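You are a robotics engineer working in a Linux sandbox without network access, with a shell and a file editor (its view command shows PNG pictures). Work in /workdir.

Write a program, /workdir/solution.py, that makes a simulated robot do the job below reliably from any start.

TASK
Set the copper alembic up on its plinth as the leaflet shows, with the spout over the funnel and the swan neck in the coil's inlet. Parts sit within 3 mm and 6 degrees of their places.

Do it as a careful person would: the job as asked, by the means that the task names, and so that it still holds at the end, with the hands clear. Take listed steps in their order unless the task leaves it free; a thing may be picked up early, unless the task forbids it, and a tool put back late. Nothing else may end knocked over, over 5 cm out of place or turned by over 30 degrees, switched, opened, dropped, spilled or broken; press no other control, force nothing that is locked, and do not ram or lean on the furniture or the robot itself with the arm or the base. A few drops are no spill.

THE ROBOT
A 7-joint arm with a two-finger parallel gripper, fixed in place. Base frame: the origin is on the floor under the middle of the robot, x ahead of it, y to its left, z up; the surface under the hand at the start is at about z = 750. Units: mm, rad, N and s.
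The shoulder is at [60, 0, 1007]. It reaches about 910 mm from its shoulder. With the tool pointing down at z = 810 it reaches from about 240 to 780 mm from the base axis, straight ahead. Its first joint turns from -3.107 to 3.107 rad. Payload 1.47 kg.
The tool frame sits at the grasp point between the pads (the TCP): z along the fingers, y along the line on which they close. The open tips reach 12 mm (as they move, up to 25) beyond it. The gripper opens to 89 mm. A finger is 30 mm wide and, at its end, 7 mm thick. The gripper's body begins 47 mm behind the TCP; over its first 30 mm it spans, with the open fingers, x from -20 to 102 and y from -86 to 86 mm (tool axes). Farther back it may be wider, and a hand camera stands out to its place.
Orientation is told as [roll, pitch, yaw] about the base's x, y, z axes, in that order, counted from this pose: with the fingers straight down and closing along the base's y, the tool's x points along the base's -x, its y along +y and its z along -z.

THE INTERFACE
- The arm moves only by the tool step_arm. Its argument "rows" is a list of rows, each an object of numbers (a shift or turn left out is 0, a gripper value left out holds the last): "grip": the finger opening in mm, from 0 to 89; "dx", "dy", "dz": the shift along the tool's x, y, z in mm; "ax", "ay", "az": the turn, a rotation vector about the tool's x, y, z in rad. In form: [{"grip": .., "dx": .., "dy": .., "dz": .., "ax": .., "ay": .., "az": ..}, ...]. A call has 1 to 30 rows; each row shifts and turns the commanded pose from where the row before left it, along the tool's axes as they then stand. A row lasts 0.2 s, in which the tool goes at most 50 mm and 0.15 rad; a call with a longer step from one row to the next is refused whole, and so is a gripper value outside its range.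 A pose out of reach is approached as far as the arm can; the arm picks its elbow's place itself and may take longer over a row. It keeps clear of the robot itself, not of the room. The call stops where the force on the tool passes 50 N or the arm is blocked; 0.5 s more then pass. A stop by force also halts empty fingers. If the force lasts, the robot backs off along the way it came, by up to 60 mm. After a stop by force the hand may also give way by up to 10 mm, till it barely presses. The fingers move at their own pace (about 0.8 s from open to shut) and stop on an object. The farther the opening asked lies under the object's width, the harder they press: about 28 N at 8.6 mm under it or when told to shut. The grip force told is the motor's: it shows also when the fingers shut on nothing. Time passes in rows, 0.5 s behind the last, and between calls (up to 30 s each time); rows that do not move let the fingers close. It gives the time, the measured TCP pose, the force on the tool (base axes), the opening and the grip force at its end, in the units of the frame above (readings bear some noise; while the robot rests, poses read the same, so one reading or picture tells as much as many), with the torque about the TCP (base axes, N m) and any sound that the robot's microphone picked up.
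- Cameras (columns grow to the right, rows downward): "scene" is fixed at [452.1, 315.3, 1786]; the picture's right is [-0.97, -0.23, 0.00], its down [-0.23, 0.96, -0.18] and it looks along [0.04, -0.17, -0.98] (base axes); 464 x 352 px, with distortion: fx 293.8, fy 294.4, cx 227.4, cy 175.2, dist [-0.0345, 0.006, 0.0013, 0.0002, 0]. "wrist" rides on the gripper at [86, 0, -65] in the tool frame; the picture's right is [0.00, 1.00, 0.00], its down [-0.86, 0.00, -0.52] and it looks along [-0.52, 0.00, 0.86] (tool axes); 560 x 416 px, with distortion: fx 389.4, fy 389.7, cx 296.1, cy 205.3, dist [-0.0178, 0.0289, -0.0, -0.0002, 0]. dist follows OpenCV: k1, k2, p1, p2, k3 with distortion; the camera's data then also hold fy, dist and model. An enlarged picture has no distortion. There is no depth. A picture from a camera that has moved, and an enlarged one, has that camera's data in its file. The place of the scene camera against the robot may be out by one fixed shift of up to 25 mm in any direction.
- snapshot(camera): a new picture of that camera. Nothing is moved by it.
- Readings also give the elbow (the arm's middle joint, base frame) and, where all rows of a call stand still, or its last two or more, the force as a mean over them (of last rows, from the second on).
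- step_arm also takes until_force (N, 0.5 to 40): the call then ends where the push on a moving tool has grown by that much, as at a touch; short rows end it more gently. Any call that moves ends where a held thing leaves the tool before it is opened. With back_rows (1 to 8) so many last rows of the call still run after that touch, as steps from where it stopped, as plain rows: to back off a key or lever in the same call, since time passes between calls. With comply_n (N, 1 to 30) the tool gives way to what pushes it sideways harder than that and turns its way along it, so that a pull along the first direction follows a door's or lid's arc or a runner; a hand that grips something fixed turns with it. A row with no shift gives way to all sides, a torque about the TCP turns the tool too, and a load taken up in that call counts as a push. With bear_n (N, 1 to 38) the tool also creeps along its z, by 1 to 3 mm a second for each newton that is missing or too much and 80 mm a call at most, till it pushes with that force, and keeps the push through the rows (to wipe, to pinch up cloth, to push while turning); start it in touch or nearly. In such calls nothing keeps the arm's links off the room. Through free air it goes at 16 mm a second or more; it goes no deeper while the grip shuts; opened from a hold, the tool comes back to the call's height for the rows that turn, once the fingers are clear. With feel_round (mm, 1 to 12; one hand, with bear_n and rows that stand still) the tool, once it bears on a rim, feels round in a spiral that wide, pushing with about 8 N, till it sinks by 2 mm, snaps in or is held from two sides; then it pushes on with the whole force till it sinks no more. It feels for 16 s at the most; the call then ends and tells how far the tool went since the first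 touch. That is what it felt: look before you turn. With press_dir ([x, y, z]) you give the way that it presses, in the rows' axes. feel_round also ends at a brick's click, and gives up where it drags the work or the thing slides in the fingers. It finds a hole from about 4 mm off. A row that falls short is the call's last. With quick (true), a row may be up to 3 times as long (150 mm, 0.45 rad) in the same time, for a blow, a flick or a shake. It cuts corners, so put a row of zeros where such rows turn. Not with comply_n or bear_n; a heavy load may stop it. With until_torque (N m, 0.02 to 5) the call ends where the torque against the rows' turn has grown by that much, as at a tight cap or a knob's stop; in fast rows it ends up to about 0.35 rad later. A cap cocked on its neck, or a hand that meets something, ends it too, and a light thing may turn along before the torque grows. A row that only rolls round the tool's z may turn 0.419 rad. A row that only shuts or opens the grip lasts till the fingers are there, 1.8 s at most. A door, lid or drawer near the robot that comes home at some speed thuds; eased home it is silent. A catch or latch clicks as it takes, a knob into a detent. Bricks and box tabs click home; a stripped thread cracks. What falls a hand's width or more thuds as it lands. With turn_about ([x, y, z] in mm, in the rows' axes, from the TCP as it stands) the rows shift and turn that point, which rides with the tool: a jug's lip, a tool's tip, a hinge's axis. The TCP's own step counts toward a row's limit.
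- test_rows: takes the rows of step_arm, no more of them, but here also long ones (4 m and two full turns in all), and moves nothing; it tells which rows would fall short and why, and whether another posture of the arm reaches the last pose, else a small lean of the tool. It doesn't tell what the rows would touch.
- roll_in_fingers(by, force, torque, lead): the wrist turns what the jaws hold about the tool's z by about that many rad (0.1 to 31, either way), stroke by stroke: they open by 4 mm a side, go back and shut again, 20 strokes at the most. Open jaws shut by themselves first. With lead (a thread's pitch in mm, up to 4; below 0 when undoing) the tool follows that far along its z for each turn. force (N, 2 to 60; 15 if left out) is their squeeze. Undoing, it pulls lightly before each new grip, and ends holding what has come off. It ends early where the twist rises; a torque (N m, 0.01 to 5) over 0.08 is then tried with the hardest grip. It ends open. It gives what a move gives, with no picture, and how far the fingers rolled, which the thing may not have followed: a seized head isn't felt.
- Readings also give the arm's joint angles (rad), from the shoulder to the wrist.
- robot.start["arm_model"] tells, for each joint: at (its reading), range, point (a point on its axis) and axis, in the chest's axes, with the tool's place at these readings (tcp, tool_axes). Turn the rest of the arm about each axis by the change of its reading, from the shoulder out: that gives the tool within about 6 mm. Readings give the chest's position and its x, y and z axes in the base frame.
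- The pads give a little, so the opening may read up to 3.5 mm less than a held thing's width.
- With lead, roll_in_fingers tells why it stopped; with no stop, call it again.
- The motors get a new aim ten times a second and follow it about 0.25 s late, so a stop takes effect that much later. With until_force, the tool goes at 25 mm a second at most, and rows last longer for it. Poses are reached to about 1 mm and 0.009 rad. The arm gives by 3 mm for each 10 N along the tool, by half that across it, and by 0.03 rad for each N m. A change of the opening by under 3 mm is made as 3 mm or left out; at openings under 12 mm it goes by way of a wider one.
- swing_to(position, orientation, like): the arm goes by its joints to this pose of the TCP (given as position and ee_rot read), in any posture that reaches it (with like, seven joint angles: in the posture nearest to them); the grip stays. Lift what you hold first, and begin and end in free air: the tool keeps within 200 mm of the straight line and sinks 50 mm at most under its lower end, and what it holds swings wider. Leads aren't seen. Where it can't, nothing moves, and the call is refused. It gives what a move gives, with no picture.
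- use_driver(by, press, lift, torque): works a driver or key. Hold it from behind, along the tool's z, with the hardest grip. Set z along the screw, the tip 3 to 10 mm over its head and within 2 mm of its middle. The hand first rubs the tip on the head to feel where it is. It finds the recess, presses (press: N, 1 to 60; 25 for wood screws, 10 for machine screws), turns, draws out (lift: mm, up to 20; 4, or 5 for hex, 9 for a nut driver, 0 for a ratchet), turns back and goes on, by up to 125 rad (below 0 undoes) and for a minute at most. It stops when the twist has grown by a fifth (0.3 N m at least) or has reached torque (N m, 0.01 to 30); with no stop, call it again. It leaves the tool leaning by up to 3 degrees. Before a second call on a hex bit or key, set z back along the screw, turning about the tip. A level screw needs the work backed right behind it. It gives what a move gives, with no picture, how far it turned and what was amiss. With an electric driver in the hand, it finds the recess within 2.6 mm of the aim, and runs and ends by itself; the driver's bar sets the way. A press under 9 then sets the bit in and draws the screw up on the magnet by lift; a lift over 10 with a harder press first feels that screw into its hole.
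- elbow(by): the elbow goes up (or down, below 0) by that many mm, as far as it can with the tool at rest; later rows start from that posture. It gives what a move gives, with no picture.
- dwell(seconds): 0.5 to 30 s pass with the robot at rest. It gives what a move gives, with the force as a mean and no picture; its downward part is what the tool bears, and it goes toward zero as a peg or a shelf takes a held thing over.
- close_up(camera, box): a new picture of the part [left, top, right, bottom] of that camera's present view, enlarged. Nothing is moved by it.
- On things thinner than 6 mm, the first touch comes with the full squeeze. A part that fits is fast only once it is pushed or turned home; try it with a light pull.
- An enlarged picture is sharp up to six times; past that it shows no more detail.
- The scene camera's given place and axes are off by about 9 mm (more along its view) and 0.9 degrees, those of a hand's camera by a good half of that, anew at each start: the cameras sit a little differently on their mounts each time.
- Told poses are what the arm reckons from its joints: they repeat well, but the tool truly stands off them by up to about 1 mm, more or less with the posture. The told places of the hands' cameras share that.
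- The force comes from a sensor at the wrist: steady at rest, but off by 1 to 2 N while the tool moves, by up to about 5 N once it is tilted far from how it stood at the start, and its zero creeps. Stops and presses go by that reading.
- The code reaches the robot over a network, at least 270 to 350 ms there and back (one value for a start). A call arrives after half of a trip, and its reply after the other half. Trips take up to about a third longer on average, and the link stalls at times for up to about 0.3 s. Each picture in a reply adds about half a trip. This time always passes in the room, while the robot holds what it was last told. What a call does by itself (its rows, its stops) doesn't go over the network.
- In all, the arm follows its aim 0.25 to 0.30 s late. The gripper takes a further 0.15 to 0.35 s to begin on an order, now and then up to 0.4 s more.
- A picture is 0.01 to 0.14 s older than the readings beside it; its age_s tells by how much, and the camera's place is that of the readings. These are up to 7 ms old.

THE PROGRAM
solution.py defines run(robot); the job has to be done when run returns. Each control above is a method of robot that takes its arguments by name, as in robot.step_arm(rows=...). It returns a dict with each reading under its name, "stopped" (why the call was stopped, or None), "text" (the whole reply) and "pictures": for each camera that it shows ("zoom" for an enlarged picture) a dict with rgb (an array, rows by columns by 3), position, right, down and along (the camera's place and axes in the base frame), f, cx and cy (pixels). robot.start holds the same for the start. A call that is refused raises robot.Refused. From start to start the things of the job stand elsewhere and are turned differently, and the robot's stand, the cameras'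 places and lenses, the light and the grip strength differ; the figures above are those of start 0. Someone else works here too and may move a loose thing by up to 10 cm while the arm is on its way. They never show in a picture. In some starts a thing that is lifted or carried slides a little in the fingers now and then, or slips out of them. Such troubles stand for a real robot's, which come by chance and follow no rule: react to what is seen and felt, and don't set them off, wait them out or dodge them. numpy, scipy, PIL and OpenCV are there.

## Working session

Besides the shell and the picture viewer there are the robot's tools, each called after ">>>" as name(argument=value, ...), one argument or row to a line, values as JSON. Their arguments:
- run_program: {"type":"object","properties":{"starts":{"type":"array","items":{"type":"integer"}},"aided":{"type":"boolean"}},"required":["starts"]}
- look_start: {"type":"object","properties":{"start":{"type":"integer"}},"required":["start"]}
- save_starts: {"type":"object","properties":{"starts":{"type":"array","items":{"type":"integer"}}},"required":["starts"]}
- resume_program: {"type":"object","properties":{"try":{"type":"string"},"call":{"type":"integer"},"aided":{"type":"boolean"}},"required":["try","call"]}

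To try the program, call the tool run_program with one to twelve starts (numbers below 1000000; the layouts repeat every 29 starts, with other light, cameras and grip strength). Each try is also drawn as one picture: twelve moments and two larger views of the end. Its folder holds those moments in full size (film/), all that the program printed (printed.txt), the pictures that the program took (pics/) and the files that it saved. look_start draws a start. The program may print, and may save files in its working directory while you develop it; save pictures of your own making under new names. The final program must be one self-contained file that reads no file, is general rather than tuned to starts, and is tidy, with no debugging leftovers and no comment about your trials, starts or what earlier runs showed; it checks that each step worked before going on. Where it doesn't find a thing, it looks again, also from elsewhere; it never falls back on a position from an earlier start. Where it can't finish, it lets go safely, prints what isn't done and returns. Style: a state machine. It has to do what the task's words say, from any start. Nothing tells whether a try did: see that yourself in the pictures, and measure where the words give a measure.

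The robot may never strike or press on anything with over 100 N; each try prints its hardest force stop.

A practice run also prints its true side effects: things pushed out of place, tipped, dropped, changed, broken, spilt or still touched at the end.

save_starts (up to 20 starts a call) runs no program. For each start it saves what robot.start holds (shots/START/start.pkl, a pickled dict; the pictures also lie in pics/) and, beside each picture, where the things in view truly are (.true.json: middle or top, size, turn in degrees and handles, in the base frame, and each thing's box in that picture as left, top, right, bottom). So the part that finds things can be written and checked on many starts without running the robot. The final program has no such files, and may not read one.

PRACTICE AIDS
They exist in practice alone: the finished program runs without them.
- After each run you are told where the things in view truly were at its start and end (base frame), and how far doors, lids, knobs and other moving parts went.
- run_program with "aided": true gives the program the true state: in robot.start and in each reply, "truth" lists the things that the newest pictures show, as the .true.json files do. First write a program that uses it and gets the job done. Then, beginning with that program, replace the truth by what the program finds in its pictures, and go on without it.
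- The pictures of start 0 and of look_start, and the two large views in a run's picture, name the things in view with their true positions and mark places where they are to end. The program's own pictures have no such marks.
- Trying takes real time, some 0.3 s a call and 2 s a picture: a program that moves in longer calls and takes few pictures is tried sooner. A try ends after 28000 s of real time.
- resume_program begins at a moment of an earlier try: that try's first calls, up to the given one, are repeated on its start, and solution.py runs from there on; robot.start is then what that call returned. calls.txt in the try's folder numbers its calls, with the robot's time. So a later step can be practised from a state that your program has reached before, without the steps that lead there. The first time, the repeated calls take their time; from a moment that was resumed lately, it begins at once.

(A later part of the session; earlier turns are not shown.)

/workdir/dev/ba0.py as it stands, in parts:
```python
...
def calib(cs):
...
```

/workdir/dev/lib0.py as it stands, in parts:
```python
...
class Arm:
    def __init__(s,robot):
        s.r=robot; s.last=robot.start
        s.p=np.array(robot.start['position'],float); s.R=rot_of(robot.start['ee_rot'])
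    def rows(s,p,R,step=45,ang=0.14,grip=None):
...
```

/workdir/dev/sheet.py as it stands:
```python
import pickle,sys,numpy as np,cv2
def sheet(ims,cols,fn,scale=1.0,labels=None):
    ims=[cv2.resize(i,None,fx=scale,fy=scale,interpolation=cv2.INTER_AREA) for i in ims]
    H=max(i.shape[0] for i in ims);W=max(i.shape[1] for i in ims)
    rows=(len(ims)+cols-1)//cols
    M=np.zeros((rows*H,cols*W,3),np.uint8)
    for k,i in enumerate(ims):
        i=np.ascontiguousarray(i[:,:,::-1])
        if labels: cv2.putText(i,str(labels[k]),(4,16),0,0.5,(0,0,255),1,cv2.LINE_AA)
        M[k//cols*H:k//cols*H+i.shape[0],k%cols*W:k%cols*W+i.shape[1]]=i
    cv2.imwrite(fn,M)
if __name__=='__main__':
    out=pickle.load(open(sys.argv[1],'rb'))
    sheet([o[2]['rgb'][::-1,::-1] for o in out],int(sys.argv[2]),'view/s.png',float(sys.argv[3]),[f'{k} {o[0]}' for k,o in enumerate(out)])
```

View /workdir/view/s.png

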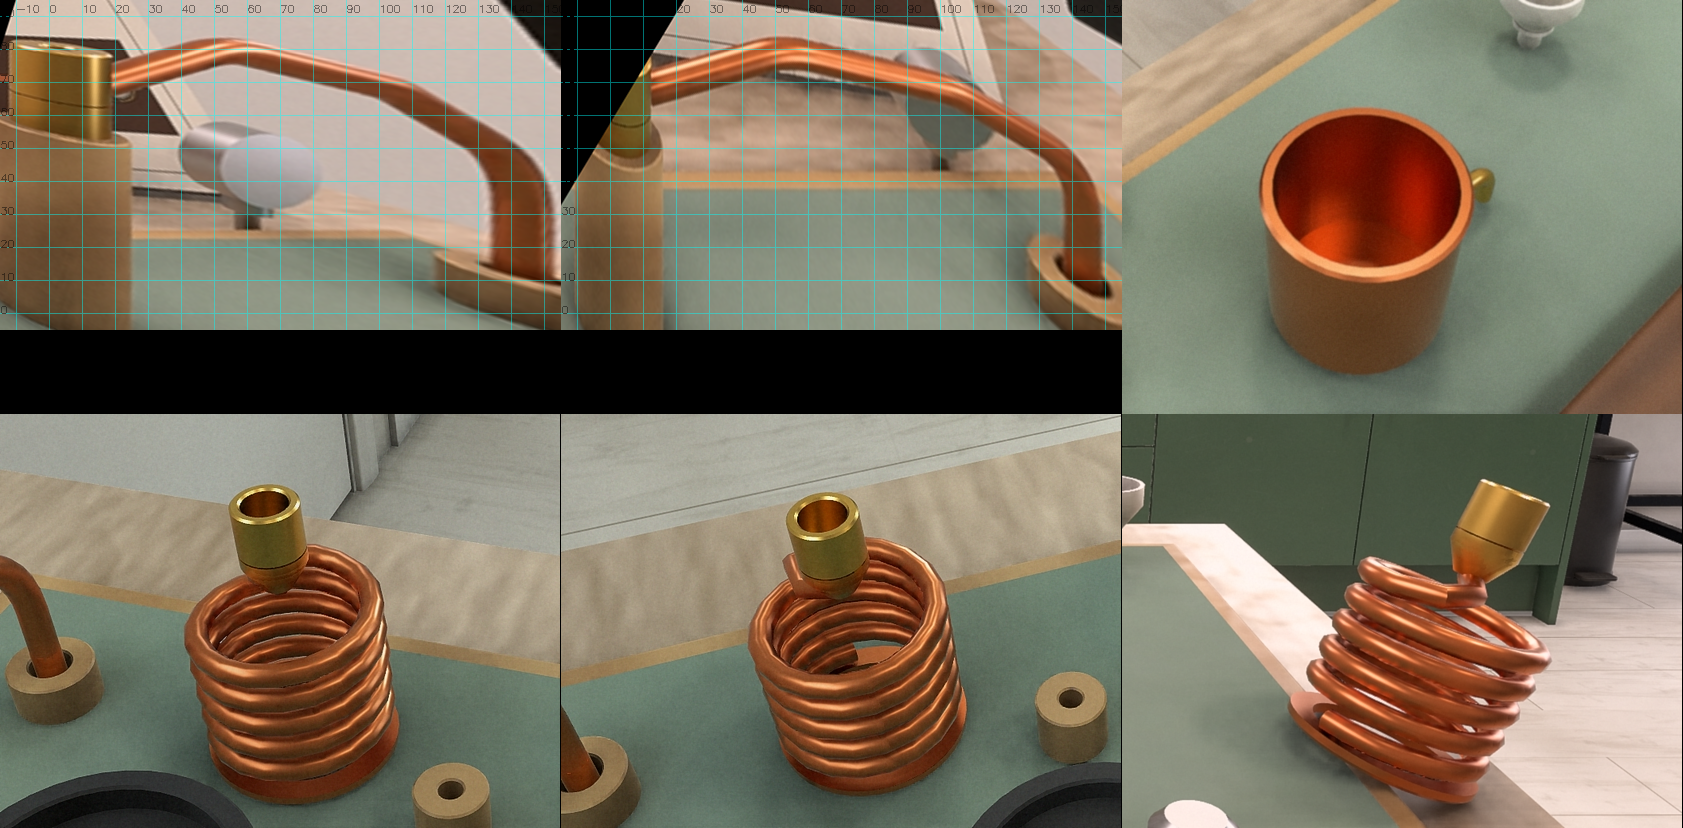

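```bash
cd /workdir; mkdir -p src
cat > src/a_geometry.py <<'E'
import itertools
from dataclasses import dataclass, field
from functools import cached_property

import cv2
import numpy as np
from scipy.optimize import linear_sum_assignment
from scipy.spatial import cKDTree
from scipy.spatial.transform import Rotation


# ------------------------------------------------------------------ geometry
# A pose is a 4 x 4 matrix. Lengths are in mm, angles in rad.

X, Y, Z = np.eye(3)


def unit(v):
    v = np.asarray(v, float)
    return v / np.maximum(np.linalg.norm(v, axis=-1, keepdims=True), 1e-12)


def pose(place=(0, 0, 0), axes=np.eye(3)):
    matrix = np.eye(4)
    matrix[:3, :3], matrix[:3, 3] = axes, place
    return matrix


def shift(x, y, z):
    return pose((x, y, z))


def turn(vector, about=(0, 0, 0)):
    """The turn by a rotation vector about a point."""
    axes = cv2.Rodrigues(np.asarray(vector, float))[0]
    return pose(about - axes @ about, axes)


def inverse(p):
    return pose(-p[:3, :3].T @ p[:3, 3], p[:3, :3].T)


def apply(p, points):
    return np.asarray(points, float) @ p[:3, :3].T + p[:3, 3]


def nudge(step, about=(0, 0, 0)):
    """The motion by three shifts and a rotation vector."""
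    return pose(step[:3]) @ turn(step[3:6], about)


def turn_between(a, b):
    """The rotation vector, in outer axes, that takes pose a to pose b."""
    return Rotation.from_matrix(b[:3, :3] @ a[:3, :3].T).as_rotvec()


def angle_between(a, b):
    return float(np.arccos(np.clip(unit(a) @ unit(b), -1, 1)))


def aligning(a, b):
    """The shortest rotation vector that takes direction a to direction b."""
    axis = np.cross(a, b)
    if np.linalg.norm(axis) < 1e-9:
        axis = np.cross(a, X if abs(a[0]) < 0.9 else Y)
    return unit(axis) * angle_between(a, b)


def heading(angle):
    return np.array([np.cos(angle), np.sin(angle), 0.0])


def blend(a, b, share):
    axes = turn(share * turn_between(a, b))[:3, :3] @ a[:3, :3]
    return pose(a[:3, 3] + share * (b[:3, 3] - a[:3, 3]), axes)


def spaced(length, spacing):
    """Fractions that split a length into even pieces, at their middles."""
    count = max(1, round(length / spacing))
    return (np.arange(count) + 0.5) / count
E
cat > src/b_solids.py <<'E'
# -------------------------------------------------------------------- solids
# Each solid tells its signed distance, points on its skin, and the edges that
# an eye sees of it, as rows of point, tangent and weight.

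OUTLINE, CREASE = 1.0, 0.5


def edge_rows(points, tangents, weight):
    rows = np.empty((len(points), 7))
    rows[:, :3], rows[:, 3:6], rows[:, 6] = points, tangents, weight
    return rows


class Lathe:
    """A solid of revolution; its (radius, height) profile runs anticlockwise."""

    CELL, BORDER = 0.2, 4.0

    def __init__(self, profile, colour, frame=np.eye(4), stripes=()):
        self.profile, self.colour = np.array(profile, float), colour
        self.frame, self.stripes = frame, stripes
        self.sides = np.roll(self.profile, -1, 0) - self.profile
        self.normals = unit(self.sides[:, ::-1] * (1, -1))

    @cached_property
    def table(self):
        low = np.array([0, self.profile[:, 1].min() - self.BORDER])
        high = self.profile.max(0) + self.BORDER
        grid = np.stack(np.meshgrid(*(np.arange(a, b, self.CELL) for a, b in zip(low, high)),
                                    indexing="ij"), -1)
        gap, inside = np.full(grid.shape[:2], np.inf), np.zeros(grid.shape[:2], bool)
        for start, side in zip(self.profile, self.sides):
            away = grid - start
            if start[0] > 0 or side[0] != 0:
                share = np.clip(away @ side / (side @ side), 0, 1)
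                gap = np.minimum(gap, np.linalg.norm(away - share[..., None] * side, axis=-1))
            if side[1] != 0:
                share = (away[..., 1] + 1e-6) / side[1]
                inside ^= (share >= 0) & (share < 1) & (away[..., 0] < share * side[0])
        return low, np.where(inside, -gap, gap).astype(np.float32)

    def distance(self, points):
        low, table = self.table
        local = apply(inverse(self.frame), points)
        r, z = np.hypot(local[..., 0], local[..., 1]) / self.CELL, (local[..., 2] - low[1]) / self.CELL
        i, j = np.minimum(r, table.shape[0] - 1), np.clip(z, 0, table.shape[1] - 1)
        return table[(i + 0.5).astype(int), (j + 0.5).astype(int)] + self.CELL * np.hypot(r - i, z - j)

    def skin(self, spacing):
        rings = [start + share * side for start, side in zip(self.profile, self.sides)
                 for share in spaced(np.linalg.norm(side), spacing) - spaced(np.linalg.norm(side), spacing)[0]]
        return apply(self.frame, np.vstack([self.circle(r, z, spacing)[0] for r, z in rings]))

    @staticmethod
    def circle(r, z, spacing):
        angle = 2 * np.pi * spaced(2 * np.pi * r, min(spacing, max(r / 2, 0.1)))
        outward = np.c_[np.cos(angle), np.sin(angle), 0 * angle]
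        return r * outward + z * Z, outward

    def edges(self, eye, spacing):
        eye = apply(inverse(self.frame), eye)
        reach, bearing, rows = np.hypot(*eye[:2]), np.arctan2(eye[1], eye[0]), []
        for k, ((r, z), side, normal) in enumerate(zip(self.profile, self.sides, self.normals)):
            before = self.normals[k - 1]
            if r > 0:
                points, outward = self.circle(r, z, spacing)
                across, up = outward @ eye - r, eye[2] - z
                faces = [n[0] * across + n[1] * up > 0 for n in (before, normal)]
                convex = before[0] * normal[1] > before[1] * normal[0]
                weight = np.where(faces[0] != faces[1], OUTLINE * convex,
                                  CREASE * (faces[0] & (before @ normal < 0.75)))
                rows.append(edge_rows(points, outward[:, [1, 0, 2]] * (-1, 1, 0), weight))
            if normal[0] > 0.05:
                cosine = (r - normal[1] * (eye[2] - z) / normal[0]) / max(reach, 1e-6)
                if abs(cosine) < 1:
                    along = (r, z) + spaced(np.linalg.norm(side), spacing)[:, None] * side
                    for sign in (-1, 1):
                        basis = np.array([heading(bearing + sign * np.arccos(cosine)), Z])
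                        weight = OUTLINE * min(1, np.linalg.norm(side) / spacing)
                        rows.append(edge_rows(along @ basis, unit(side) @ basis, weight))
        for r, z in self.stripes:
            points, outward = self.circle(r, z, spacing)
            rows.append(edge_rows(points, outward[:, [1, 0, 2]] * (-1, 1, 0), OUTLINE * (outward @ eye > r)))
        rows = np.vstack(rows)
        return edge_rows(apply(self.frame, rows[:, :3]), rows[:, 3:6] @ self.frame[:3, :3].T, rows[:, 6])


class Tube:
    """A round pipe along a chain of points."""

    CELL = 0.7

    def __init__(self, path, radius, colour):
        self.path, self.radius, self.colour = np.array(path, float), radius, colour

    def stations(self, spacing):
        sides = np.diff(self.path, axis=0)
        marks = np.r_[0, np.cumsum(np.linalg.norm(sides, axis=1))]
        at = spaced(marks[-1], spacing) * marks[-1]
        k = np.searchsorted(marks, at) - 1
        return self.path[k] + (at - marks[k])[:, None] * unit(sides)[k], unit(sides)[k]

    @cached_property
    def table(self):
        low, high = self.path.min(0) - self.radius - 3, self.path.max(0) + self.radius + 3
        grid = np.stack(np.meshgrid(*(np.arange(a, b, self.CELL) for a, b in zip(low, high)),
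                                    indexing="ij"), -1)
        return low, (cKDTree(self.stations(1.0)[0]).query(grid)[0] - self.radius).astype(np.float32)

    def distance(self, points):
        low, table = self.table
        cell = (points - low) / self.CELL
        kept = np.clip(cell, 0, np.array(table.shape) - 1)
        i, j, k = np.moveaxis((kept + 0.5).astype(int), -1, 0)
        return table[i, j, k] + 0.3 + self.CELL * np.linalg.norm(cell - kept, axis=-1)

    def skin(self, spacing):
        centres, along = self.stations(spacing)
        u = unit(np.cross(along, (0.3, 0.9, 0.2)))
        v = np.cross(along, u)
        return np.vstack([centres + self.radius * (np.cos(a) * u + np.sin(a) * v)
                          for a in np.arange(6) * np.pi / 3])

    def edges(self, eye, spacing):
        centres, along = self.stations(spacing)
        aside = self.radius * unit(np.cross(along, eye - centres))
        return np.vstack([edge_rows(centres + sign * aside, along, OUTLINE) for sign in (-1, 1)])


class Box:
    """A block between two corners."""

    def __init__(self, low, high, colour=None, frame=np.eye(4)):
        self.half, self.colour = np.abs(np.subtract(high, low)) / 2, colour
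        self.frame = frame @ pose(np.add(low, high) / 2)

    def distance(self, points):
        out = np.abs(apply(inverse(self.frame), points)) - self.half
        a, b, c = np.moveaxis(out, -1, 0)
        return (np.sqrt(np.maximum(a, 0) ** 2 + np.maximum(b, 0) ** 2 + np.maximum(c, 0) ** 2)
                + np.minimum(np.maximum(np.maximum(a, b), c), 0))

    def skin(self, spacing):
        ticks = [np.linspace(-h, h, int(np.ceil(2 * h / spacing)) + 1) for h in self.half]
        grid = np.stack(np.meshgrid(*ticks), -1).reshape(-1, 3)
        return apply(self.frame, grid[(np.abs(grid) > self.half - 1e-6).any(1)])

    def edges(self, eye, spacing):
        eye, rows = apply(inverse(self.frame), eye), []
        for k, a, b in itertools.product(range(3), (-1, 1), (-1, 1)):
            i, j = (k + 1) % 3, (k + 2) % 3
            seen = int(a * eye[i] > self.half[i]) + int(b * eye[j] > self.half[j])
            if seen:
                shares = spaced(2 * self.half[k], spacing)
                points = np.tile(self.half, (len(shares), 1))
                points[:, i] *= a
                points[:, j] *= b
                points[:, k] *= 2 * shares - 1
                rows.append(edge_rows(apply(self.frame, points), self.frame[:3, k],
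                                      OUTLINE if seen == 1 else CREASE))
        return np.vstack(rows) if rows else np.empty((0, 7))


class Shape:
    """A rigid union of solids."""

    def __init__(self, *solids):
        self.solids = solids

    @cached_property
    def skin(self):
        return np.vstack([solid.skin(4.0) for solid in self.solids])

    @cached_property
    def middle(self):
        return (self.skin.min(0) + self.skin.max(0)) / 2

    @cached_property
    def radius(self):
        return np.linalg.norm(self.skin - self.middle, axis=1).max()

    def distance(self, points):
        return np.min([solid.distance(points) for solid in self.solids], axis=0)

    def hides(self, points, eye, margin=-0.3):
        """Which points lie behind the shape, seen from the eye."""
        rays = unit(eye - points)
        nearest = np.einsum("ij,ij->i", self.middle - points, rays)
        chord = self.radius + max(margin, 0)
        chord = chord ** 2 - ((self.middle - points) ** 2).sum(1) + nearest ** 2
        chord = np.sqrt(np.maximum(chord, 0))
        at = np.maximum(nearest - chord, 0.6)
        end = np.minimum(nearest + chord, np.linalg.norm(eye - points, axis=1))
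        hidden, live = np.zeros(len(points), bool), np.flatnonzero(at < end)
        ahead = 0.9 * np.arange(6)
        while len(live):
            gap = self.distance(points[live, None] + (at[live, None] + ahead)[..., None] * rays[live, None])
            hidden[live] = (gap < margin).any(1)
            at[live] += ahead[-1] + np.maximum(0.9, 0.7 * (gap[:, -1] - margin))
            live = live[~hidden[live] & (at[live] < end[live])]
        return hidden

    def edges(self, eye, spacing):
        rows = np.vstack([solid.edges(eye, spacing) for solid in self.solids])
        rows = rows[rows[:, 6] > 0]
        rows = rows[self.distance(rows[:, :3]) > -0.4]
        return rows[~self.hides(rows[:, :3], eye)]
E
cat > src/d_fitting.py <<'E'
# -------------------------------------------------------------- edge fitting


class View:
    """A picture without distortion and the pose of its camera."""

    def __init__(self, picture, mount=np.eye(4)):
        self.f, self.centre = picture["f"], np.array([picture["cx"], picture["cy"]])
        self.rgb = picture["rgb"]
        if "dist" in picture:
            told = np.array([[self.f, 0, self.centre[0]], [0, picture["fy"], self.centre[1]], [0, 0, 1]])
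            ideal = told.copy()
            ideal[1, 1] = self.f
            maps = cv2.initUndistortRectifyMap(told, np.array(picture["dist"], float), None, ideal,
                                               self.rgb.shape[1::-1], cv2.CV_32FC1)
            self.rgb = cv2.remap(self.rgb, *maps, cv2.INTER_CUBIC, borderMode=cv2.BORDER_REPLICATE)
        axes = Rotation.from_matrix(np.c_[picture["right"], picture["down"], picture["along"]])
        self.told = pose(picture["position"], axes.as_matrix())
        self.pose = self.told @ mount
        self.size = np.array(self.rgb.shape[1::-1])
        self.screens = []

    @cached_property
    def tones(self):
        return cv2.GaussianBlur(np.sqrt(self.rgb.astype(np.float32) + 12), (0, 0), 0.8)

    def pixels(self, local):
        return self.centre + self.f * local[..., :2] / np.maximum(local[..., 2:], 1e-3)

    def project(self, points):
        return self.pixels(apply(inverse(self.pose), points))

    def covers(self, pixels, border=2):
        return ((pixels > border) & (pixels < self.size - 1 - border)).all(-1)

    def rays(self, pixels):
        flat = (np.asarray(pixels, float) - self.centre) / self.f
        return np.concatenate([flat, np.ones_like(flat[..., :1])], -1) @ self.pose[:3, :3].T

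    def screened(self, points, others=()):
        """Which points the hand or the given (shape, pose) pairs hide."""
        hidden = np.zeros(len(points), bool)
        for shape, place in [*((s, self.pose @ p) for s, p in self.screens), *others]:
            back, live = inverse(place), ~hidden
            hidden[live] = shape.hides(apply(back, points[live]), apply(back, self.pose[:3, 3]),
                                       getattr(shape, "halo", -0.3))
        return hidden


def sample(image, pixels):
    pixels = pixels.astype(np.float32)
    return cv2.remap(image, pixels[..., 0], pixels[..., 1], cv2.INTER_LINEAR,
                     borderMode=cv2.BORDER_REPLICATE)


def visible_edges(view, shape, place, spacing, others=()):
    rows = shape.edges(apply(inverse(place), view.pose[:3, 3]), spacing)
    rows = rows[view.covers(view.project(apply(place, rows[:, :3])), 4)]
    return rows[~view.screened(apply(place, rows[:, :3]), others)]


class Match:
    """The picture's edges that lie within reach of a shape's edges."""

    PEAKS, FAINT = 5, 0.22

    def __init__(self, view, rows, relative, reach):
        self.view, self.points, self.weights = view, rows[:, :3], rows[:, 6]
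        local = apply(relative, self.points)
        self.origin = view.pixels(local)
        self.scale = view.f / np.median(local[:, 2])
        along = view.pixels(local + 0.1 * rows[:, 3:6] @ relative[:3, :3].T) - self.origin
        self.weights = self.weights * np.minimum(1, np.linalg.norm(along, axis=1) / (0.07 * self.scale))
        along = unit(along)
        self.across = along[:, ::-1] * (1, -1)
        span = int(np.ceil(reach * self.scale)) + 3
        steps = np.arange(-span, span + 1)
        line = self.origin[:, None] + steps[:, None] * self.across[:, None]
        strips = [sample(view.tones, line + k * along[:, None]) for k in (-1.5, 0, 1.5)]
        tones = sum(strips) / 3
        slope = np.linalg.norm(tones[:, 2:] - tones[:, :-2], axis=-1) / 2
        lengthwise = np.linalg.norm(strips[2] - strips[0], axis=-1)[:, 2:-2] / 3
        left, mid, right = slope[:, :-2], slope[:, 1:-1], slope[:, 2:]
        offsets = steps[2:-2] + 0.5 * (left - right) / np.minimum(left + right - 2 * mid, -1e-6)
        strength = np.maximum(mid - 1.5 * lengthwise, 0) ** 2
        strength = strength / (strength + self.FAINT ** 2)
        strength *= (mid > left) & (mid >= right) & view.covers(line[:, 2:-2])
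        best = np.argsort(-strength * np.exp(-0.5 * (steps[2:-2] / span) ** 2), axis=1)[:, :self.PEAKS]
        self.strength = np.take_along_axis(strength, best, 1)
        self.offsets = np.where(self.strength > 0, np.take_along_axis(offsets, best, 1), 0)

    def travel(self, relative):
        """How far each point has gone across its edge, in pixels."""
        return ((self.view.pixels(apply(relative, self.points)) - self.origin) * self.across).sum(1)

    def pull(self, relative, blur):
        """Each point's wanted move in mm, its weight and its support."""
        miss = (self.offsets - self.travel(relative)[:, None]) / self.scale
        width = max(blur, 0.7 / self.scale)
        votes = self.strength * np.exp(-0.5 * (miss / width) ** 2)
        total = votes.sum(1)
        return ((votes * miss).sum(1) / (total + 1e-9), self.weights * total / (total + 0.3) / width ** 2,
                votes.max(1))


@dataclass
class Fit:
    values: np.ndarray
    support: float
    count: float
    spread: np.ndarray


def fit_edges(pairs, poses_of, leeway, blurs, spacing, others=()):
    """Find the values at which shapes best lie on the edges of pictures.

    pairs lists (view, shape); poses_of(values) gives a (camera pose, shape
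    pose) for each. leeway is each value's prior spread about zero, and blurs
    are the ever finer distances in mm over which edges attract.
    """
    leeway = np.asarray(leeway, float)
    values, normal = np.zeros(len(leeway)), np.diag(leeway ** -2.0)

    def relatives(v):
        return [inverse(camera) @ place for camera, place in poses_of(v)]

    for blur in blurs:
        matches = {}
        for k, ((view, shape), (camera, place)) in enumerate(zip(pairs, poses_of(values))):
            rows = visible_edges(view, shape, view.pose @ inverse(camera) @ place, spacing, others)
            if len(rows) > 5:
                matches[k] = Match(view, rows, inverse(camera) @ place, 3 * blur)
        if not matches:
            return Fit(values, 0.0, 0.0, leeway)
        now = relatives(values)
        moved = [relatives(values + 1e-4 * e) for e in np.eye(len(values))]
        slopes = {k: np.array([m.travel(r[k]) - m.travel(now[k]) for r in moved]).T / (1e-4 * m.scale)
                  for k, m in matches.items()}
        for _ in range(6):
            normal, force = np.diag(leeway ** -2.0), -values / leeway ** 2
            for k, match in matches.items():
                miss, weight, _ = match.pull(now[k], blur)
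                weighted = slopes[k].T * weight * spacing / 8
                normal += weighted @ slopes[k]
                force += weighted @ miss
            values = values + 1.4 * np.linalg.solve(normal, force)
            now = relatives(values)
    count = sum(m.weights.sum() for m in matches.values())
    support = sum(m.weights @ m.pull(now[k], blurs[-1])[2] for k, m in matches.items())
    return Fit(values, support / count, count * spacing, np.sqrt(np.diag(np.linalg.inv(normal))))


def fit_pose(views, shape, guess, leeway, blurs, spacing=1.5, others=()):
    """Refine a pose; leeway holds three shifts and three turns in outer axes."""
    middle = apply(guess, shape.middle)

    def poses_of(values):
        place = nudge(values, middle) @ guess
        return [(view.pose, place) for view in views]

    fit = fit_edges([(view, shape) for view in views], poses_of, leeway, blurs, spacing, others)
    return nudge(fit.values, middle) @ guess, fit
E
cat > dev/models0.py <<'E'
import pickle,os
COPPER,BRASS,IRON,STEEL,ENAMEL,AMBER,PAPER,WALNUT,BEECH='copper brass iron steel enamel amber paper walnut beech'.split()
def helix(R=20.5,z0=5,pitch=8,turns=5.25,ph=0.):
    a=np.linspace(0,2*np.pi*turns,int(turns*24))
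    return np.c_[R*np.cos(a+ph),R*np.sin(a+ph),z0+pitch*a/2/np.pi]
def initial():
  return dict(
  burner=Shape(Lathe([(0,0),(18.5,0),(20,1.5),(20,20),(7,28),(7,35),(3,35),(2.5,41),(0,41)],BRASS)),
  ring=Shape(Lathe([(26,0),(29,0),(29,12),(26,12)],IRON),Lathe([(26,40),(29,40),(29,52),(26,52)],IRON),*[Box((25.5,-4.5,12),(28.5,4.5,40),IRON,turn(Z*k*np.pi/3)) for k in range(6)]),
  boiler=Shape(Lathe([(0,0),(24,0),(25,1),(25,4),(31,5),(40,13),(43,25),(41,37),(33,48),(24,54),(24,65),(25,66),(24,67),(21.5,67),(21.5,50),(0,50)],COPPER)),
  column=Shape(Lathe([(17,0),(20,0),(21,1),(21,6),(25,6),(25,10),(24,11),(24,46),(25,47),(24,48),(21.5,48),(21.5,8),(17,8)],COPPER)),
  sieve=Shape(Lathe([(0,0),(20.5,0),(20.5,2),(3,2),(3,42),(6,42),(6,53),(4,55),(0,55)],STEEL)),
  helmet=Shape(Lathe([(17,0),(21,0),(21,5),(25,7),(28.5,14),(29,24),(25,36),(17,45),(9,52),(8.5,60),(6,60),(6,40),(17,20)],COPPER)),
  pedestal=Shape(Lathe([(0,0),(20,0),(20,6),(7,12),(7,72),(25,78),(25,86),(22,86),(22,80),(0,80)],IRON)),
  phial=Shape(Lathe([(0,0),(15,0),(16,1),(16,32),(8.5,39),(8.5,51),(7.5,52),(5.5,52),(5.5,35),(0,35)],AMBER,stripes=[(16,8),(16,28)])),
  funnel=Shape(Lathe([(0,0),(3,0),(4.5,2),(4.5,12),(8,12),(8,14),(7,14),(16,26),(16,34),(14.5,34),(14.5,27),(4,14),(0,14)],ENAMEL)),
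  bucket=Shape(Lathe([(0,0),(21,0),(21,5),(27.5,5),(27.5,60),(28.5,61),(27.5,62),(25,62),(25,8),(0,8)],COPPER),Tube([(27,0,22),(53,0,19),(58.5,0,16),(60,0,11),(60,0,5)],2.7,BRASS)),
  coil=Shape(Lathe([(17,0),(24,0),(24,2),(17,2)],COPPER),Lathe([(0,55),(3,55),(8,62),(8,74),(5.5,74),(5.5,63),(0,63)],BRASS),Tube(helix(),3,COPPER)),
  pipe=Shape(Lathe([(0,46),(5,46),(5,56),(9,56),(9,77),(3.2,77),(3.2,65),(0,65)],BRASS),Tube([(8,0,68),(55,0,80),(105,0,68),(135,0,48),(141,0,35),(141,0,0)],4,COPPER)),
  thermometer=Shape(Lathe([(0,0),(1.5,0),(2.6,1.5),(2.6,13),(5,13),(5,19),(0,19)],STEEL),Lathe([(0,-6),(14,-6),(14,6),(0,6)],STEEL,shift(0,0,31)@turn(X*np.pi/2))),
  plinth=Shape(Box((-140,-50,-16),(140,50,0),WALNUT),*[Lathe([(r,0),(r+3,0),(r+3,4),(r,4)],BRASS,shift(x,0,0)) for x,r in((-90,21),(-90,30),(50,21),(110,17))]),
  )
E
cat > dev/env.py <<'E'
import sys,glob,pickle,json,os,time
sys.path.insert(0,'/workdir/dev')
from sheet import sheet
def load(g,letters='abcdefghijk'):
    for f in sorted(glob.glob('/workdir/src/*.py')):
        if os.path.basename(f)[0] in letters: exec(compile(open(f).read(),f,'exec'),g)
    g['np'].set_printoptions(precision=2,suppress=True,linewidth=220)
    exec(open('/workdir/dev/tools.py').read(),g)
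E
cat > dev/tools.py <<'E'
def draw(view,items,im=None,col=(0,255,0),spacing=1.2):
    im=np.ascontiguousarray(view.rgb.copy() if im is None else im)
    for shape,place in items:
        rows=visible_edges(view,shape,place,spacing)
        for u,w in zip(view.project(apply(place,rows[:,:3])),rows[:,6]):
            cv2.circle(im,(int(round(u[0]*8)),int(round(u[1]*8))),7,col if w>.6 else (0,160,255),-1,cv2.LINE_AA,3)
    return im
E
cat > dev/t2.py <<'E'
import sys;sys.path.insert(0,'dev')
from env import *
load(globals(),'abd');exec(open('dev/models0.py').read())
M=initial();S={};t0=time.time()
for s in (1,6,12):
    T,out=pickle.load(open(f'runs/008_start{s}/out.pkl','rb'));x=np.load(f'runs/008_start{s}/x.npy');x[3:]/=1000
    for n in M:
        vs=[View(c,nudge(x)) for m,t,c in out if m==n or (m,n)==('rings','plinth')]
        if not vs: continue
        t=T[n];sh=M[n];best=None
        tl=np.radians(t['tilt']);yaw=np.radians(t['yaw'])
        for d in (np.arange(0,6.28,.785) if tl and n!='thermometer' else [0]):
          for y in (np.arange(0,6.28,.785) if n=='coil' else np.arange(0,1.04,.2) if n=='ring' else [0]):
            R=turn(heading(d)*tl)@turn(Z*(yaw+y)) if n!='thermometer' else turn(Z*yaw)@turn(X*tl)
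            g=pose(t['centre'])@R@pose(-sh.middle)
            p,f=fit_pose(vs,sh,g,[3,3,3]+[.1 if tl else .003]*2+[.2],[2,1.2,.6],3)
            if best is None or f.support>best[1].support: best=(p,f,y)
        p,f,y=best
        S[s,n]=p;print(s,n,len(vs),round(f.support,2),apply(p,sh.middle)-t['centre'],round(np.degrees(angle_between(p[:3,2],Z)),1),t['tilt'],round((np.degrees(np.arctan2(p[1,0],p[0,0]))-t['yaw'])%360) if n in('coil','ring') else '')
pickle.dump(S,open('dev/S0.pkl','wb'));print(time.time()-t0)
E
python3 dev/t2.py
```

```text
1 ring 5 0.57 [-0.14 -0.81  0.31] 0.1 0 360
1 boiler 4 0.72 [ 0.04 -0.46  0.35] 0.1 0 
1 column 3 0.76 [ 0.17 -0.38  0.21] 0.1 0 
1 sieve 3 0.76 [-0.36 -1.03  2.11] 0.1 0 
1 helmet 5 0.57 [-0.06 -0.77  0.35] 0.0 0 
1 pedestal 2 0.65 [-0.84 -2.92  0.12] 0.2 0 
1 phial 4 0.78 [-0.5  -1.87  0.69] 0.0 0 
1 funnel 4 0.81 [-0.56 -2.16  0.64] 0.0 0 
1 bucket 3 0.75 [-0.68 -2.35  0.5 ] 18.7 19 
1 coil 2 0.63 [-1.72 -3.04  0.38] 17.5 19 52
1 pipe 3 0.57 [-0.86 -1.13  0.47] 0.3 0 
1 thermometer 2 0.58 [-0.1  -2.22  1.15] 0.0 0 
1 plinth 12 0.57 [-1.17 -1.54 -2.39] 0.7 0 
6 burner 2 0.75 [ 0.67  0.61 -0.81] 20.0 20 
6 ring 5 0.58 [0.59 0.6  0.51] 0.2 0 60
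6 boiler 2 0.69 [0.86 1.55 0.99] 0.1 0 
6 column 3 0.72 [0.99 1.26 0.92] 0.1 0 
6 sieve 4 0.63 [0.65 1.01 1.66] 0.2 0 
6 pedestal 4 0.68 [1.35 0.97 0.52] 0.1 0 
6 phial 2 0.69 [ 1.48 -0.14 -0.18] 0.0 0 
6 funnel 3 0.82 [0.85 0.86 0.35] 0.0 0 
6 bucket 2 0.72 [1.01 1.01 0.45] 0.1 0 
6 coil 2 0.59 [1.57 0.41 0.91] 16.0 18 51
6 pipe 3 0.58 [0.57 4.66 0.79] 0.1 0 
6 thermometer 2 0.66 [1.57 0.62 0.22] 89.8 90 
6 plinth 12 0.62 [ 0.54  1.04 -2.76] 0.6 0 
12 burner 2 0.81 [-0.26  1.1   0.83] 0.0 0 
12 ring 3 0.7 [-0.15  0.74  0.98] 11.8 12 61
12 boiler 4 0.73 [0.74 1.62 0.75] 0.1 0 
12 column 4 0.74 [-0.32  1.01  0.26] 17.9 18 
12 helmet 4 0.49 [0.28 2.81 0.16] 0.0 0 
12 pedestal 4 0.7 [-0.01  1.01  0.56] 0.1 0 
12 phial 3 0.74 [-0.44  1.07  0.4 ] 0.0 0 
12 funnel 4 0.8 [ 0.58 -0.06  0.27] 66.9 66 
12 bucket 4 0.79 [ 0.15 -0.02  0.92] 0.1 0 
12 coil 4 0.53 [0.39 1.19 0.91] 0.3 0 86
12 pipe 3 0.59 [-0.44  3.72  1.22] 0.3 0 
12 thermometer 3 0.55 [0.1  0.64 0.52] 89.8 90 
12 plinth 12 0.61 [ 0.73  1.25 -2.23] 0.5 0 
16.412351369857788
```

```bash
cd /workdir; cat > dev/ba.py <<'E'
"""joint fit of shapes, poses, stations and mounts (dev only)"""
import scipy.sparse as sp
def shape_params(sh):
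    out=[]
    for s in sh.solids:
        if isinstance(s,Lathe): out.append(np.r_[s.profile.ravel(),s.frame[:3,3],np.ravel(s.stripes)])
        elif isinstance(s,Tube): out.append(np.r_[s.path.ravel(),s.radius])
        else: out.append(np.r_[s.half,s.frame[:3,3]])
    return out
def shape_from(sh,v):
    out=[];k=0
    for s,p0 in zip(sh.solids,shape_params(sh)):
        p=v[k:k+len(p0)];k+=len(p0)
        if isinstance(s,Lathe):
            n=s.profile.size;out.append(Lathe(p[:n].reshape(-1,2),s.colour,pose(p[n:n+3],s.frame[:3,:3]),[tuple(x) for x in p[n+3:].reshape(-1,2)]))
        elif isinstance(s,Tube): out.append(Tube(p[:-1].reshape(-1,3),p[-1],s.colour))
        else: out.append(Box(-p[:3],p[:3],s.colour,pose(p[3:],s.frame[:3,:3])))
    return Shape(*out)
def shape_prior(sh,name):
    out=[]
    for k,s in enumerate(sh.solids):
        if isinstance(s,Lathe):
            w=np.full(s.profile.shape,.7);w[s.profile[:,0]==0,0]=1e-6;w[s.profile[:,1]==0,1]=1e-3
            f=[1 if (name=='plinth' and k>0) else 1e-6,1e-6,1 if (name=='thermometer' and k==1) else 1e-6]
            out.append(np.r_[w.ravel(),f,np.tile([1e-6,1],len(s.stripes))])
        elif isinstance(s,Tube):
            w=np.full(s.path.shape,1.5)
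            if name!='coil': w[:,1]=1e-6
            out.append(np.r_[w.ravel(),.5])
        else: out.append(np.r_[.7,.7,.7,(1e-6,1e-6,.7) if name=='plinth' else (.5,.5,1e-6)])
    return np.concatenate(out)
def seg_near(P,A,D):
    t=np.clip(np.einsum('nkd,kd->nk',P[:,None]-A,D)/((D*D).sum(1)+1e-12),0,1)
    d=np.linalg.norm(P[:,None]-A-t[...,None]*D,axis=2);k=d.argmin(1);i=np.arange(len(P))
    return k,t[i,k],d[i,k]
def shape_jac(sh,P,G):
    """G: gradient of residual wrt point (part frame)"""
    Js=[];ds=[];i=np.arange(len(P))
    for s,p0 in zip(sh.solids,shape_params(sh)):
        J=np.zeros((len(P),len(p0)))
        if isinstance(s,Lathe):
            L=apply(inverse(s.frame),P);g=G@s.frame[:3,:3];r=np.hypot(L[:,0],L[:,1]);gr=(g[:,:2]*L[:,:2]).sum(1)/(r+1e-9)
            k,t,d=seg_near(np.c_[r,L[:,2]],s.profile,s.sides);n=len(s.profile)
            for kk,w in((k,1-t),((k+1)%n,t)): J[i,2*kk]+=w*gr;J[i,2*kk+1]+=w*g[:,2]
            for j,(a,b) in enumerate(s.stripes):
                m=np.hypot(r-a,L[:,2]-b)<1e-6;J[m]=0;J[m,2*n+4+2*j]=g[m,2];d[m]=0
            J[:,2*n:2*n+3]=G
        elif isinstance(s,Tube):
            D=np.diff(s.path,axis=0);k,t,d=seg_near(P,s.path[:-1],D)
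            for kk,w in((k,1-t),(k+1,t)):
                for a in range(3): J[i,3*kk+a]+=w*G[:,a]
            J[:,-1]=(G*unit(P-s.path[k]-t[:,None]*D[k])).sum(1);d=np.abs(d-s.radius)
        else:
            L=apply(inverse(s.frame),P);g=G@s.frame[:3,:3];J[:,:3]=g*np.sign(L)*(np.abs(L)>s.half-1e-6);J[:,3:]=G;d=np.abs(s.distance(P))
        Js.append(J);ds.append(d)
    own=np.argmin(ds,0)
    return np.hstack([J*(own==k)[:,None] for k,J in enumerate(Js)])
def twist_jac(P,G,about):  # d residual / d nudge(step,about)
    return np.c_[G,np.cross(P-about,G)]
def bundle(M,S,mounts,obs,blurs,upright,st=(.4,.001),fix_shape=(),stations=None,spacing=1.2):
    """obs: (start,station,name,view); S[start,name] poses"""
    stations=stations if stations is not None else {}
    for s,k,n,v in obs: stations.setdefault((s,k),np.zeros(6))
    for blur in blurs:
        idx={};pri=[];cur=[];n0=0
        def add(key,sig,val):
            nonlocal n0
            idx[key]=np.arange(n0,n0+len(sig));n0+=len(sig);pri.append(np.array(sig,float));cur.append(val)
        for s in mounts: add(('m',s),[10]*3+[.02]*3,np.zeros(6))
        for k in stations: add(('s',k),[st[0]]*3+[st[1]]*3,stations[k])
        for k in S:
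            up=upright.get(k);tl=np.r_[aligning(Z,S[k][:3,2])[:2],0] if up else np.zeros(3)
            add(('o',k),[3,3,3]+[.0005 if up else .1]*2+[.1],np.r_[0,0,0,tl])
        for n in M:
            w=shape_prior(M[n],n)*(1e-5 if n in fix_shape else 1);add(('p',n),w,0*w)
        pri=np.concatenate(pri);cur=np.concatenate(cur);recs=[]
        for s,k,n,v in obs:
            sv=stations[s,k];v.pose=nudge(sv,v.told[:3,3])@v.told@mounts[s];place=S[s,n]
            oth=[(M[m],p) for (s2,m),p in S.items() if s2==s and m!=n]
            rows=visible_edges(v,M[n],place,spacing,oth)
            if len(rows)<10: continue
            rel=inverse(v.pose)@place;m=Match(v,rows,rel,3*blur);L=apply(rel,rows[:,:3])
            Gc=np.c_[m.across,-(m.across*L[:,:2]).sum(1)/L[:,2]]*(v.f/L[:,2]/m.scale)[:,None]
            Gw=Gc@v.pose[:3,:3].T;W=apply(place,rows[:,:3])
            J=np.hstack([-twist_jac(L,Gc,0),-twist_jac(W,Gw,v.told[:3,3]),twist_jac(W,Gw,place[:3,3]),shape_jac(M[n],rows[:,:3],Gw@place[:3,:3])])
            recs.append((m,J,np.r_[idx['m',s],idx['s',(s,k)],idx['o',(s,n)],idx['p',n]],n))
        x=np.zeros(n0)
        for it in range(8):
            H=np.diag(pri**-2.);b=-(x+cur)/pri**2;sup={}
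            for m,J,ii,n in recs:
                miss=m.offsets/m.scale-(J@x[ii])[:,None];wd=max(blur,.7/m.scale)
                vt=m.strength*np.exp(-.5*(miss/wd)**2);tot=vt.sum(1);w=m.weights*tot/(tot+.3)/wd**2*spacing/8
                H[np.ix_(ii,ii)]+=(J.T*w)@J;b[ii]+=(J.T*w)@((vt*miss).sum(1)/(tot+1e-9));sup.setdefault(n,[]).append(m.weights@vt.max(1)/m.weights.sum())
            x+=np.linalg.solve(H,b)*1.3
        for s in mounts: mounts[s]=mounts[s]@nudge(x[idx['m',s]])
        for k in stations: stations[k]=stations[k]+x[idx['s',k]]
        for k in S: S[k]=nudge(x[idx['o',k]],S[k][:3,3])@S[k]
        for n in M:
            if n not in fix_shape:
                v=np.concatenate(shape_params(M[n]));d=x[idx['p',n]];d[np.abs(d)<1e-6]=0;M[n]=shape_from(M[n],v+d)
    print(blur,{n:round(float(np.mean(v)),2) for n,v in sup.items()})
    for s,k,n,v in obs: v.pose=nudge(stations[s,k],v.told[:3,3])@v.told@mounts[s]
    return stations
def show_shape(n,sh):
    f=lambda a:' '.join('('+','.join(f'{x:.2f}'.rstrip('0').rstrip('.') for x in p)+')' for p in a)
    for s in sh.solids:
        if isinstance(s,Lathe): print(n,'L',f(s.profile),'@',f([s.frame[:3,3]]) if s.frame[:3,3].any() else '',f(s.stripes))
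        elif isinstance(s,Tube): print(n,'T',f(s.path) if len(s.path)<12 else '',round(s.radius,2))
        else: print(n,'B',f([s.half,s.frame[:3,3]]))
E
cat > dev/t3.py <<'E'
import sys;sys.path.insert(0,'dev')
from env import *
load(globals(),'abd');exec(open('dev/models0.py').read());exec(open('dev/ba.py').read())
M=initial();S=pickle.load(open('dev/S0.pkl','rb'));obs=[];mounts={};up={};tools={}
M['coil']=Shape(*M['coil'].solids[:2],Tube(helix(ph=np.radians(51)),3,COPPER))
M['plinth']=Shape(Box((-140,-50,-16),(140,50,0),WALNUT),*[Lathe([(r,0),(r+3,0),(r+3,4),(r,4)],BRASS,shift(x,0,0)) for x,r in((-90,21),(-90,30),(50,21),(110,17))])
for s in (1,6,12):
    T,out=pickle.load(open(f'runs/008_start{s}/out.pkl','rb'));x=np.load(f'runs/008_start{s}/x.npy');x[3:]/=1000;mounts[s]=nudge(x);k=-1
    S[s,'plinth']=pose(np.array(T['plinth']['centre'])+[0,0,5])@turn(-Z*np.pi/2)
    p=S[s,'coil'];yaw=np.arctan2(p[1,0],p[0,0]);S[s,'coil']=p@turn(Z*(np.radians(T['coil']['yaw'])-yaw))
    for m,t,c in out:
        if m=='fingers': continue
        if m=='full':
            k+=1;tools[s,k]=c['tool'];v=View(c)
            for n in M:
                if (s,n) in S and n in('plinth','pipe','ring','boiler','pedestal','bucket','column'): obs.append((s,k,n,v))
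        else: obs.append((s,k,'plinth' if m=='rings' else m,View(c)))
    for n in M: up[s,n]=T[n]['tilt']==0
t0=time.time()
st=bundle(M,S,mounts,obs,[1.5,1,.7],up,st=(.2,.0005))
st=bundle(M,S,mounts,obs,[.7,.5,.4,.3,.25,.2],up,st=(.5,.0015),stations=st)
print(time.time()-t0)
for n in M: show_shape(n,M[n])
for s in mounts: print(s,mounts[s][:3,3],turn_between(np.eye(4),mounts[s])*1000,S[s,'plinth'][:3,3])
pickle.dump(({n:np.concatenate(shape_params(M[n])) for n in M},S,mounts,st,tools,{(s,k):v.told for s,k,n,v in obs}),open('dev/B0.pkl','wb'))
ims=[]
for n in M:
    L=[(s,v) for s,k,m,v in obs if m==n and v.f>500]
    for s,v in (L[0],L[-1]): ims.append(draw(v,[(M[n],S[s,n])])[::-1,::-1])
sheet(ims[:14],4,'view/s.png',.85);sheet(ims[14:],4,'view/s2.png',.85)
E
python3 dev/t3.py
```

```text
0.7 {'column': 0.66, 'plinth': 0.74, 'ring': 0.57, 'boiler': 0.71, 'pedestal': 0.78, 'pipe': 0.72, 'helmet': 0.85, 'bucket': 0.71, 'sieve': 0.8, 'phial': 0.84, 'funnel': 0.75, 'coil': 0.72, 'thermometer': 0.65, 'burner': 0.82}
0.2 {'boiler': 0.6, 'column': 0.59, 'plinth': 0.71, 'ring': 0.53, 'pedestal': 0.72, 'pipe': 0.67, 'helmet': 0.77, 'bucket': 0.65, 'sieve': 0.77, 'phial': 0.73, 'funnel': 0.8, 'coil': 0.51, 'thermometer': 0.64, 'burner': 0.78}
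49.50359916687012
burner L (0,0) (17.76,0) (19.83,1.4) (19.9,20.38) (6.97,27.38) (7,34.41) (3.02,34.47) (2.5,41.44) (0,41) @  
ring L (25.97,-0.16) (28.82,0.5) (29,11.91) (29.23,11.2) @  
ring L (26.07,39.97) (28.91,40.39) (28.96,51.21) (28.94,51.55) @  
ring B (1.24,4.04,13.98) (27.49,0.02,26)
ring B (0.02,4.71,14.46) (13.75,25.11,26)
ring B (1.27,3.96,14.43) (-13.75,23.79,26)
ring B (0.02,4.39,13.55) (-28.67,0.43,26)
ring B (1.28,3.96,14.05) (-13.73,-23.77,26)
ring B (1.07,4.03,13.98) (13.77,-23.76,26)
boiler L (0,0) (24.02,0.69) (25.88,1) (25,4) (32.55,4.65) (39.72,12.58) (42.36,23.84) (41.06,36.37) (33.2,46.65) (23.9,53.12) (23.85,65.77) (24.95,66.08) (22.33,66.67) (21.27,67.12) (21.49,51.95) (0,50) @  
column L (18.38,0) (19.68,-0.18) (19.93,-0.02) (20.78,9.2) (25.45,10.97) (25.07,10.74) (23.93,5.19) (23.89,46.88) (24.96,46.87) (23.52,47) (21.28,47.9) (18.58,7.73) (18.35,9.9) @  
sieve L (0,0) (19.11,-1.22) (20.69,2.69) (2.94,2.65) (2.95,42) (5.95,41.72) (6,52.74) (4.01,54.83) (0,55) @  
helmet L (17,0) (20.08,0.26) (21.24,5.9) (24.66,7.6) (28.16,15.3) (28.92,23.38) (25.02,34.81) (15.85,44) (9.43,51.01) (9,59.97) (6.07,60.01) (5.97,39.98) (17,20) @  
pedestal L (0,0) (19.77,0.22) (19.9,6.29) (6.75,12.31) (6.9,71.39) (24.78,77.41) (24.9,84.93) (20.59,84.97) (20.54,80.48) (0,80) @  
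phial L (0,0) (14.58,0.43) (16.11,1.24) (15.96,31.86) (8.46,37.65) (8.46,51.44) (7.16,51.77) (5.11,51.46) (5.9,35.27) (0,35) @  (16,8.71) (16,27.84)
funnel L (0,0) (3.05,-0.44) (4.48,1.95) (4.47,14.42) (7.41,13.78) (7.9,13.81) (6.38,12.82) (15.99,25.53) (16.02,33.59) (14.4,33.6) (14.5,27) (4.11,13.91) (0,14) @  
bucket L (0,0) (18.69,-0.21) (21.18,4.67) (27.66,5.04) (27.83,61.46) (29.18,60.99) (28.88,60.98) (25.16,61.82) (25.6,7.39) (0,8) @  
bucket T (26.94,0,21.39) (54.26,0,19.72) (56.4,0,20.25) (57.62,0,12.52) (57.78,0,4.97) 2.41
coil L (18.17,0.14) (23.97,0.51) (24.43,3.15) (18.35,3.04) @  
coil L (0,55) (4.05,51.1) (7.88,57.98) (7.99,73.65) (5.5,73.91) (5.5,63) (0,63) @  
coil T  3.17
pipe L (0,45.94) (4.58,48.07) (5.14,56) (8.91,54.52) (9.12,78.39) (1.28,76.76) (3.2,65) (0,65) @  
pipe T (8.16,0,66.67) (50,0,78.29) (99.99,0,66.47) (133.65,0,46.58) (139.67,0,34.81) (140.13,0,-0.22) 3.78
thermometer L (0,0) (1.39,0) (2.46,1.9) (2.5,13.24) (4.99,12.92) (5.02,19.01) (0,19) @  
thermometer L (0,-6) (13.96,-6.02) (13.91,6.1) (0,6) @ (0,0,30.92) 
plinth B (139.4,49.58,5.42) (0,0,-5.36)
plinth L (22.26,-0.55) (20.7,-0.58) (23.47,5.98) (23.73,6.17) @ (-89.56,0,0) 
plinth L (30.95,-1.27) (29.69,-0.57) (32.32,6.8) (32.32,5.07) @ (-89.57,0,0) 
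plinth L (21.66,-0.6) (23.13,-0.46) (22.02,2.75) (22.58,3.1) @ (49.68,0,0) 
plinth L (16.98,1.04) (19.45,1.61) (19.54,6.94) (16.71,6.87) @ (107.82,0,0) 
1 [ 3.55  4.69 -8.98] [ 3.29 -1.39  1.42] [553.17  -1.48 772.2 ]
6 [ 0.67  3.36 -3.21] [-3.43 -1.67 -4.95] [604.53 -48.99 772.61]
12 [ 1.96  0.24 -1.12] [-2.42  2.91  8.05] [603.61   0.84 771.7 ]
```

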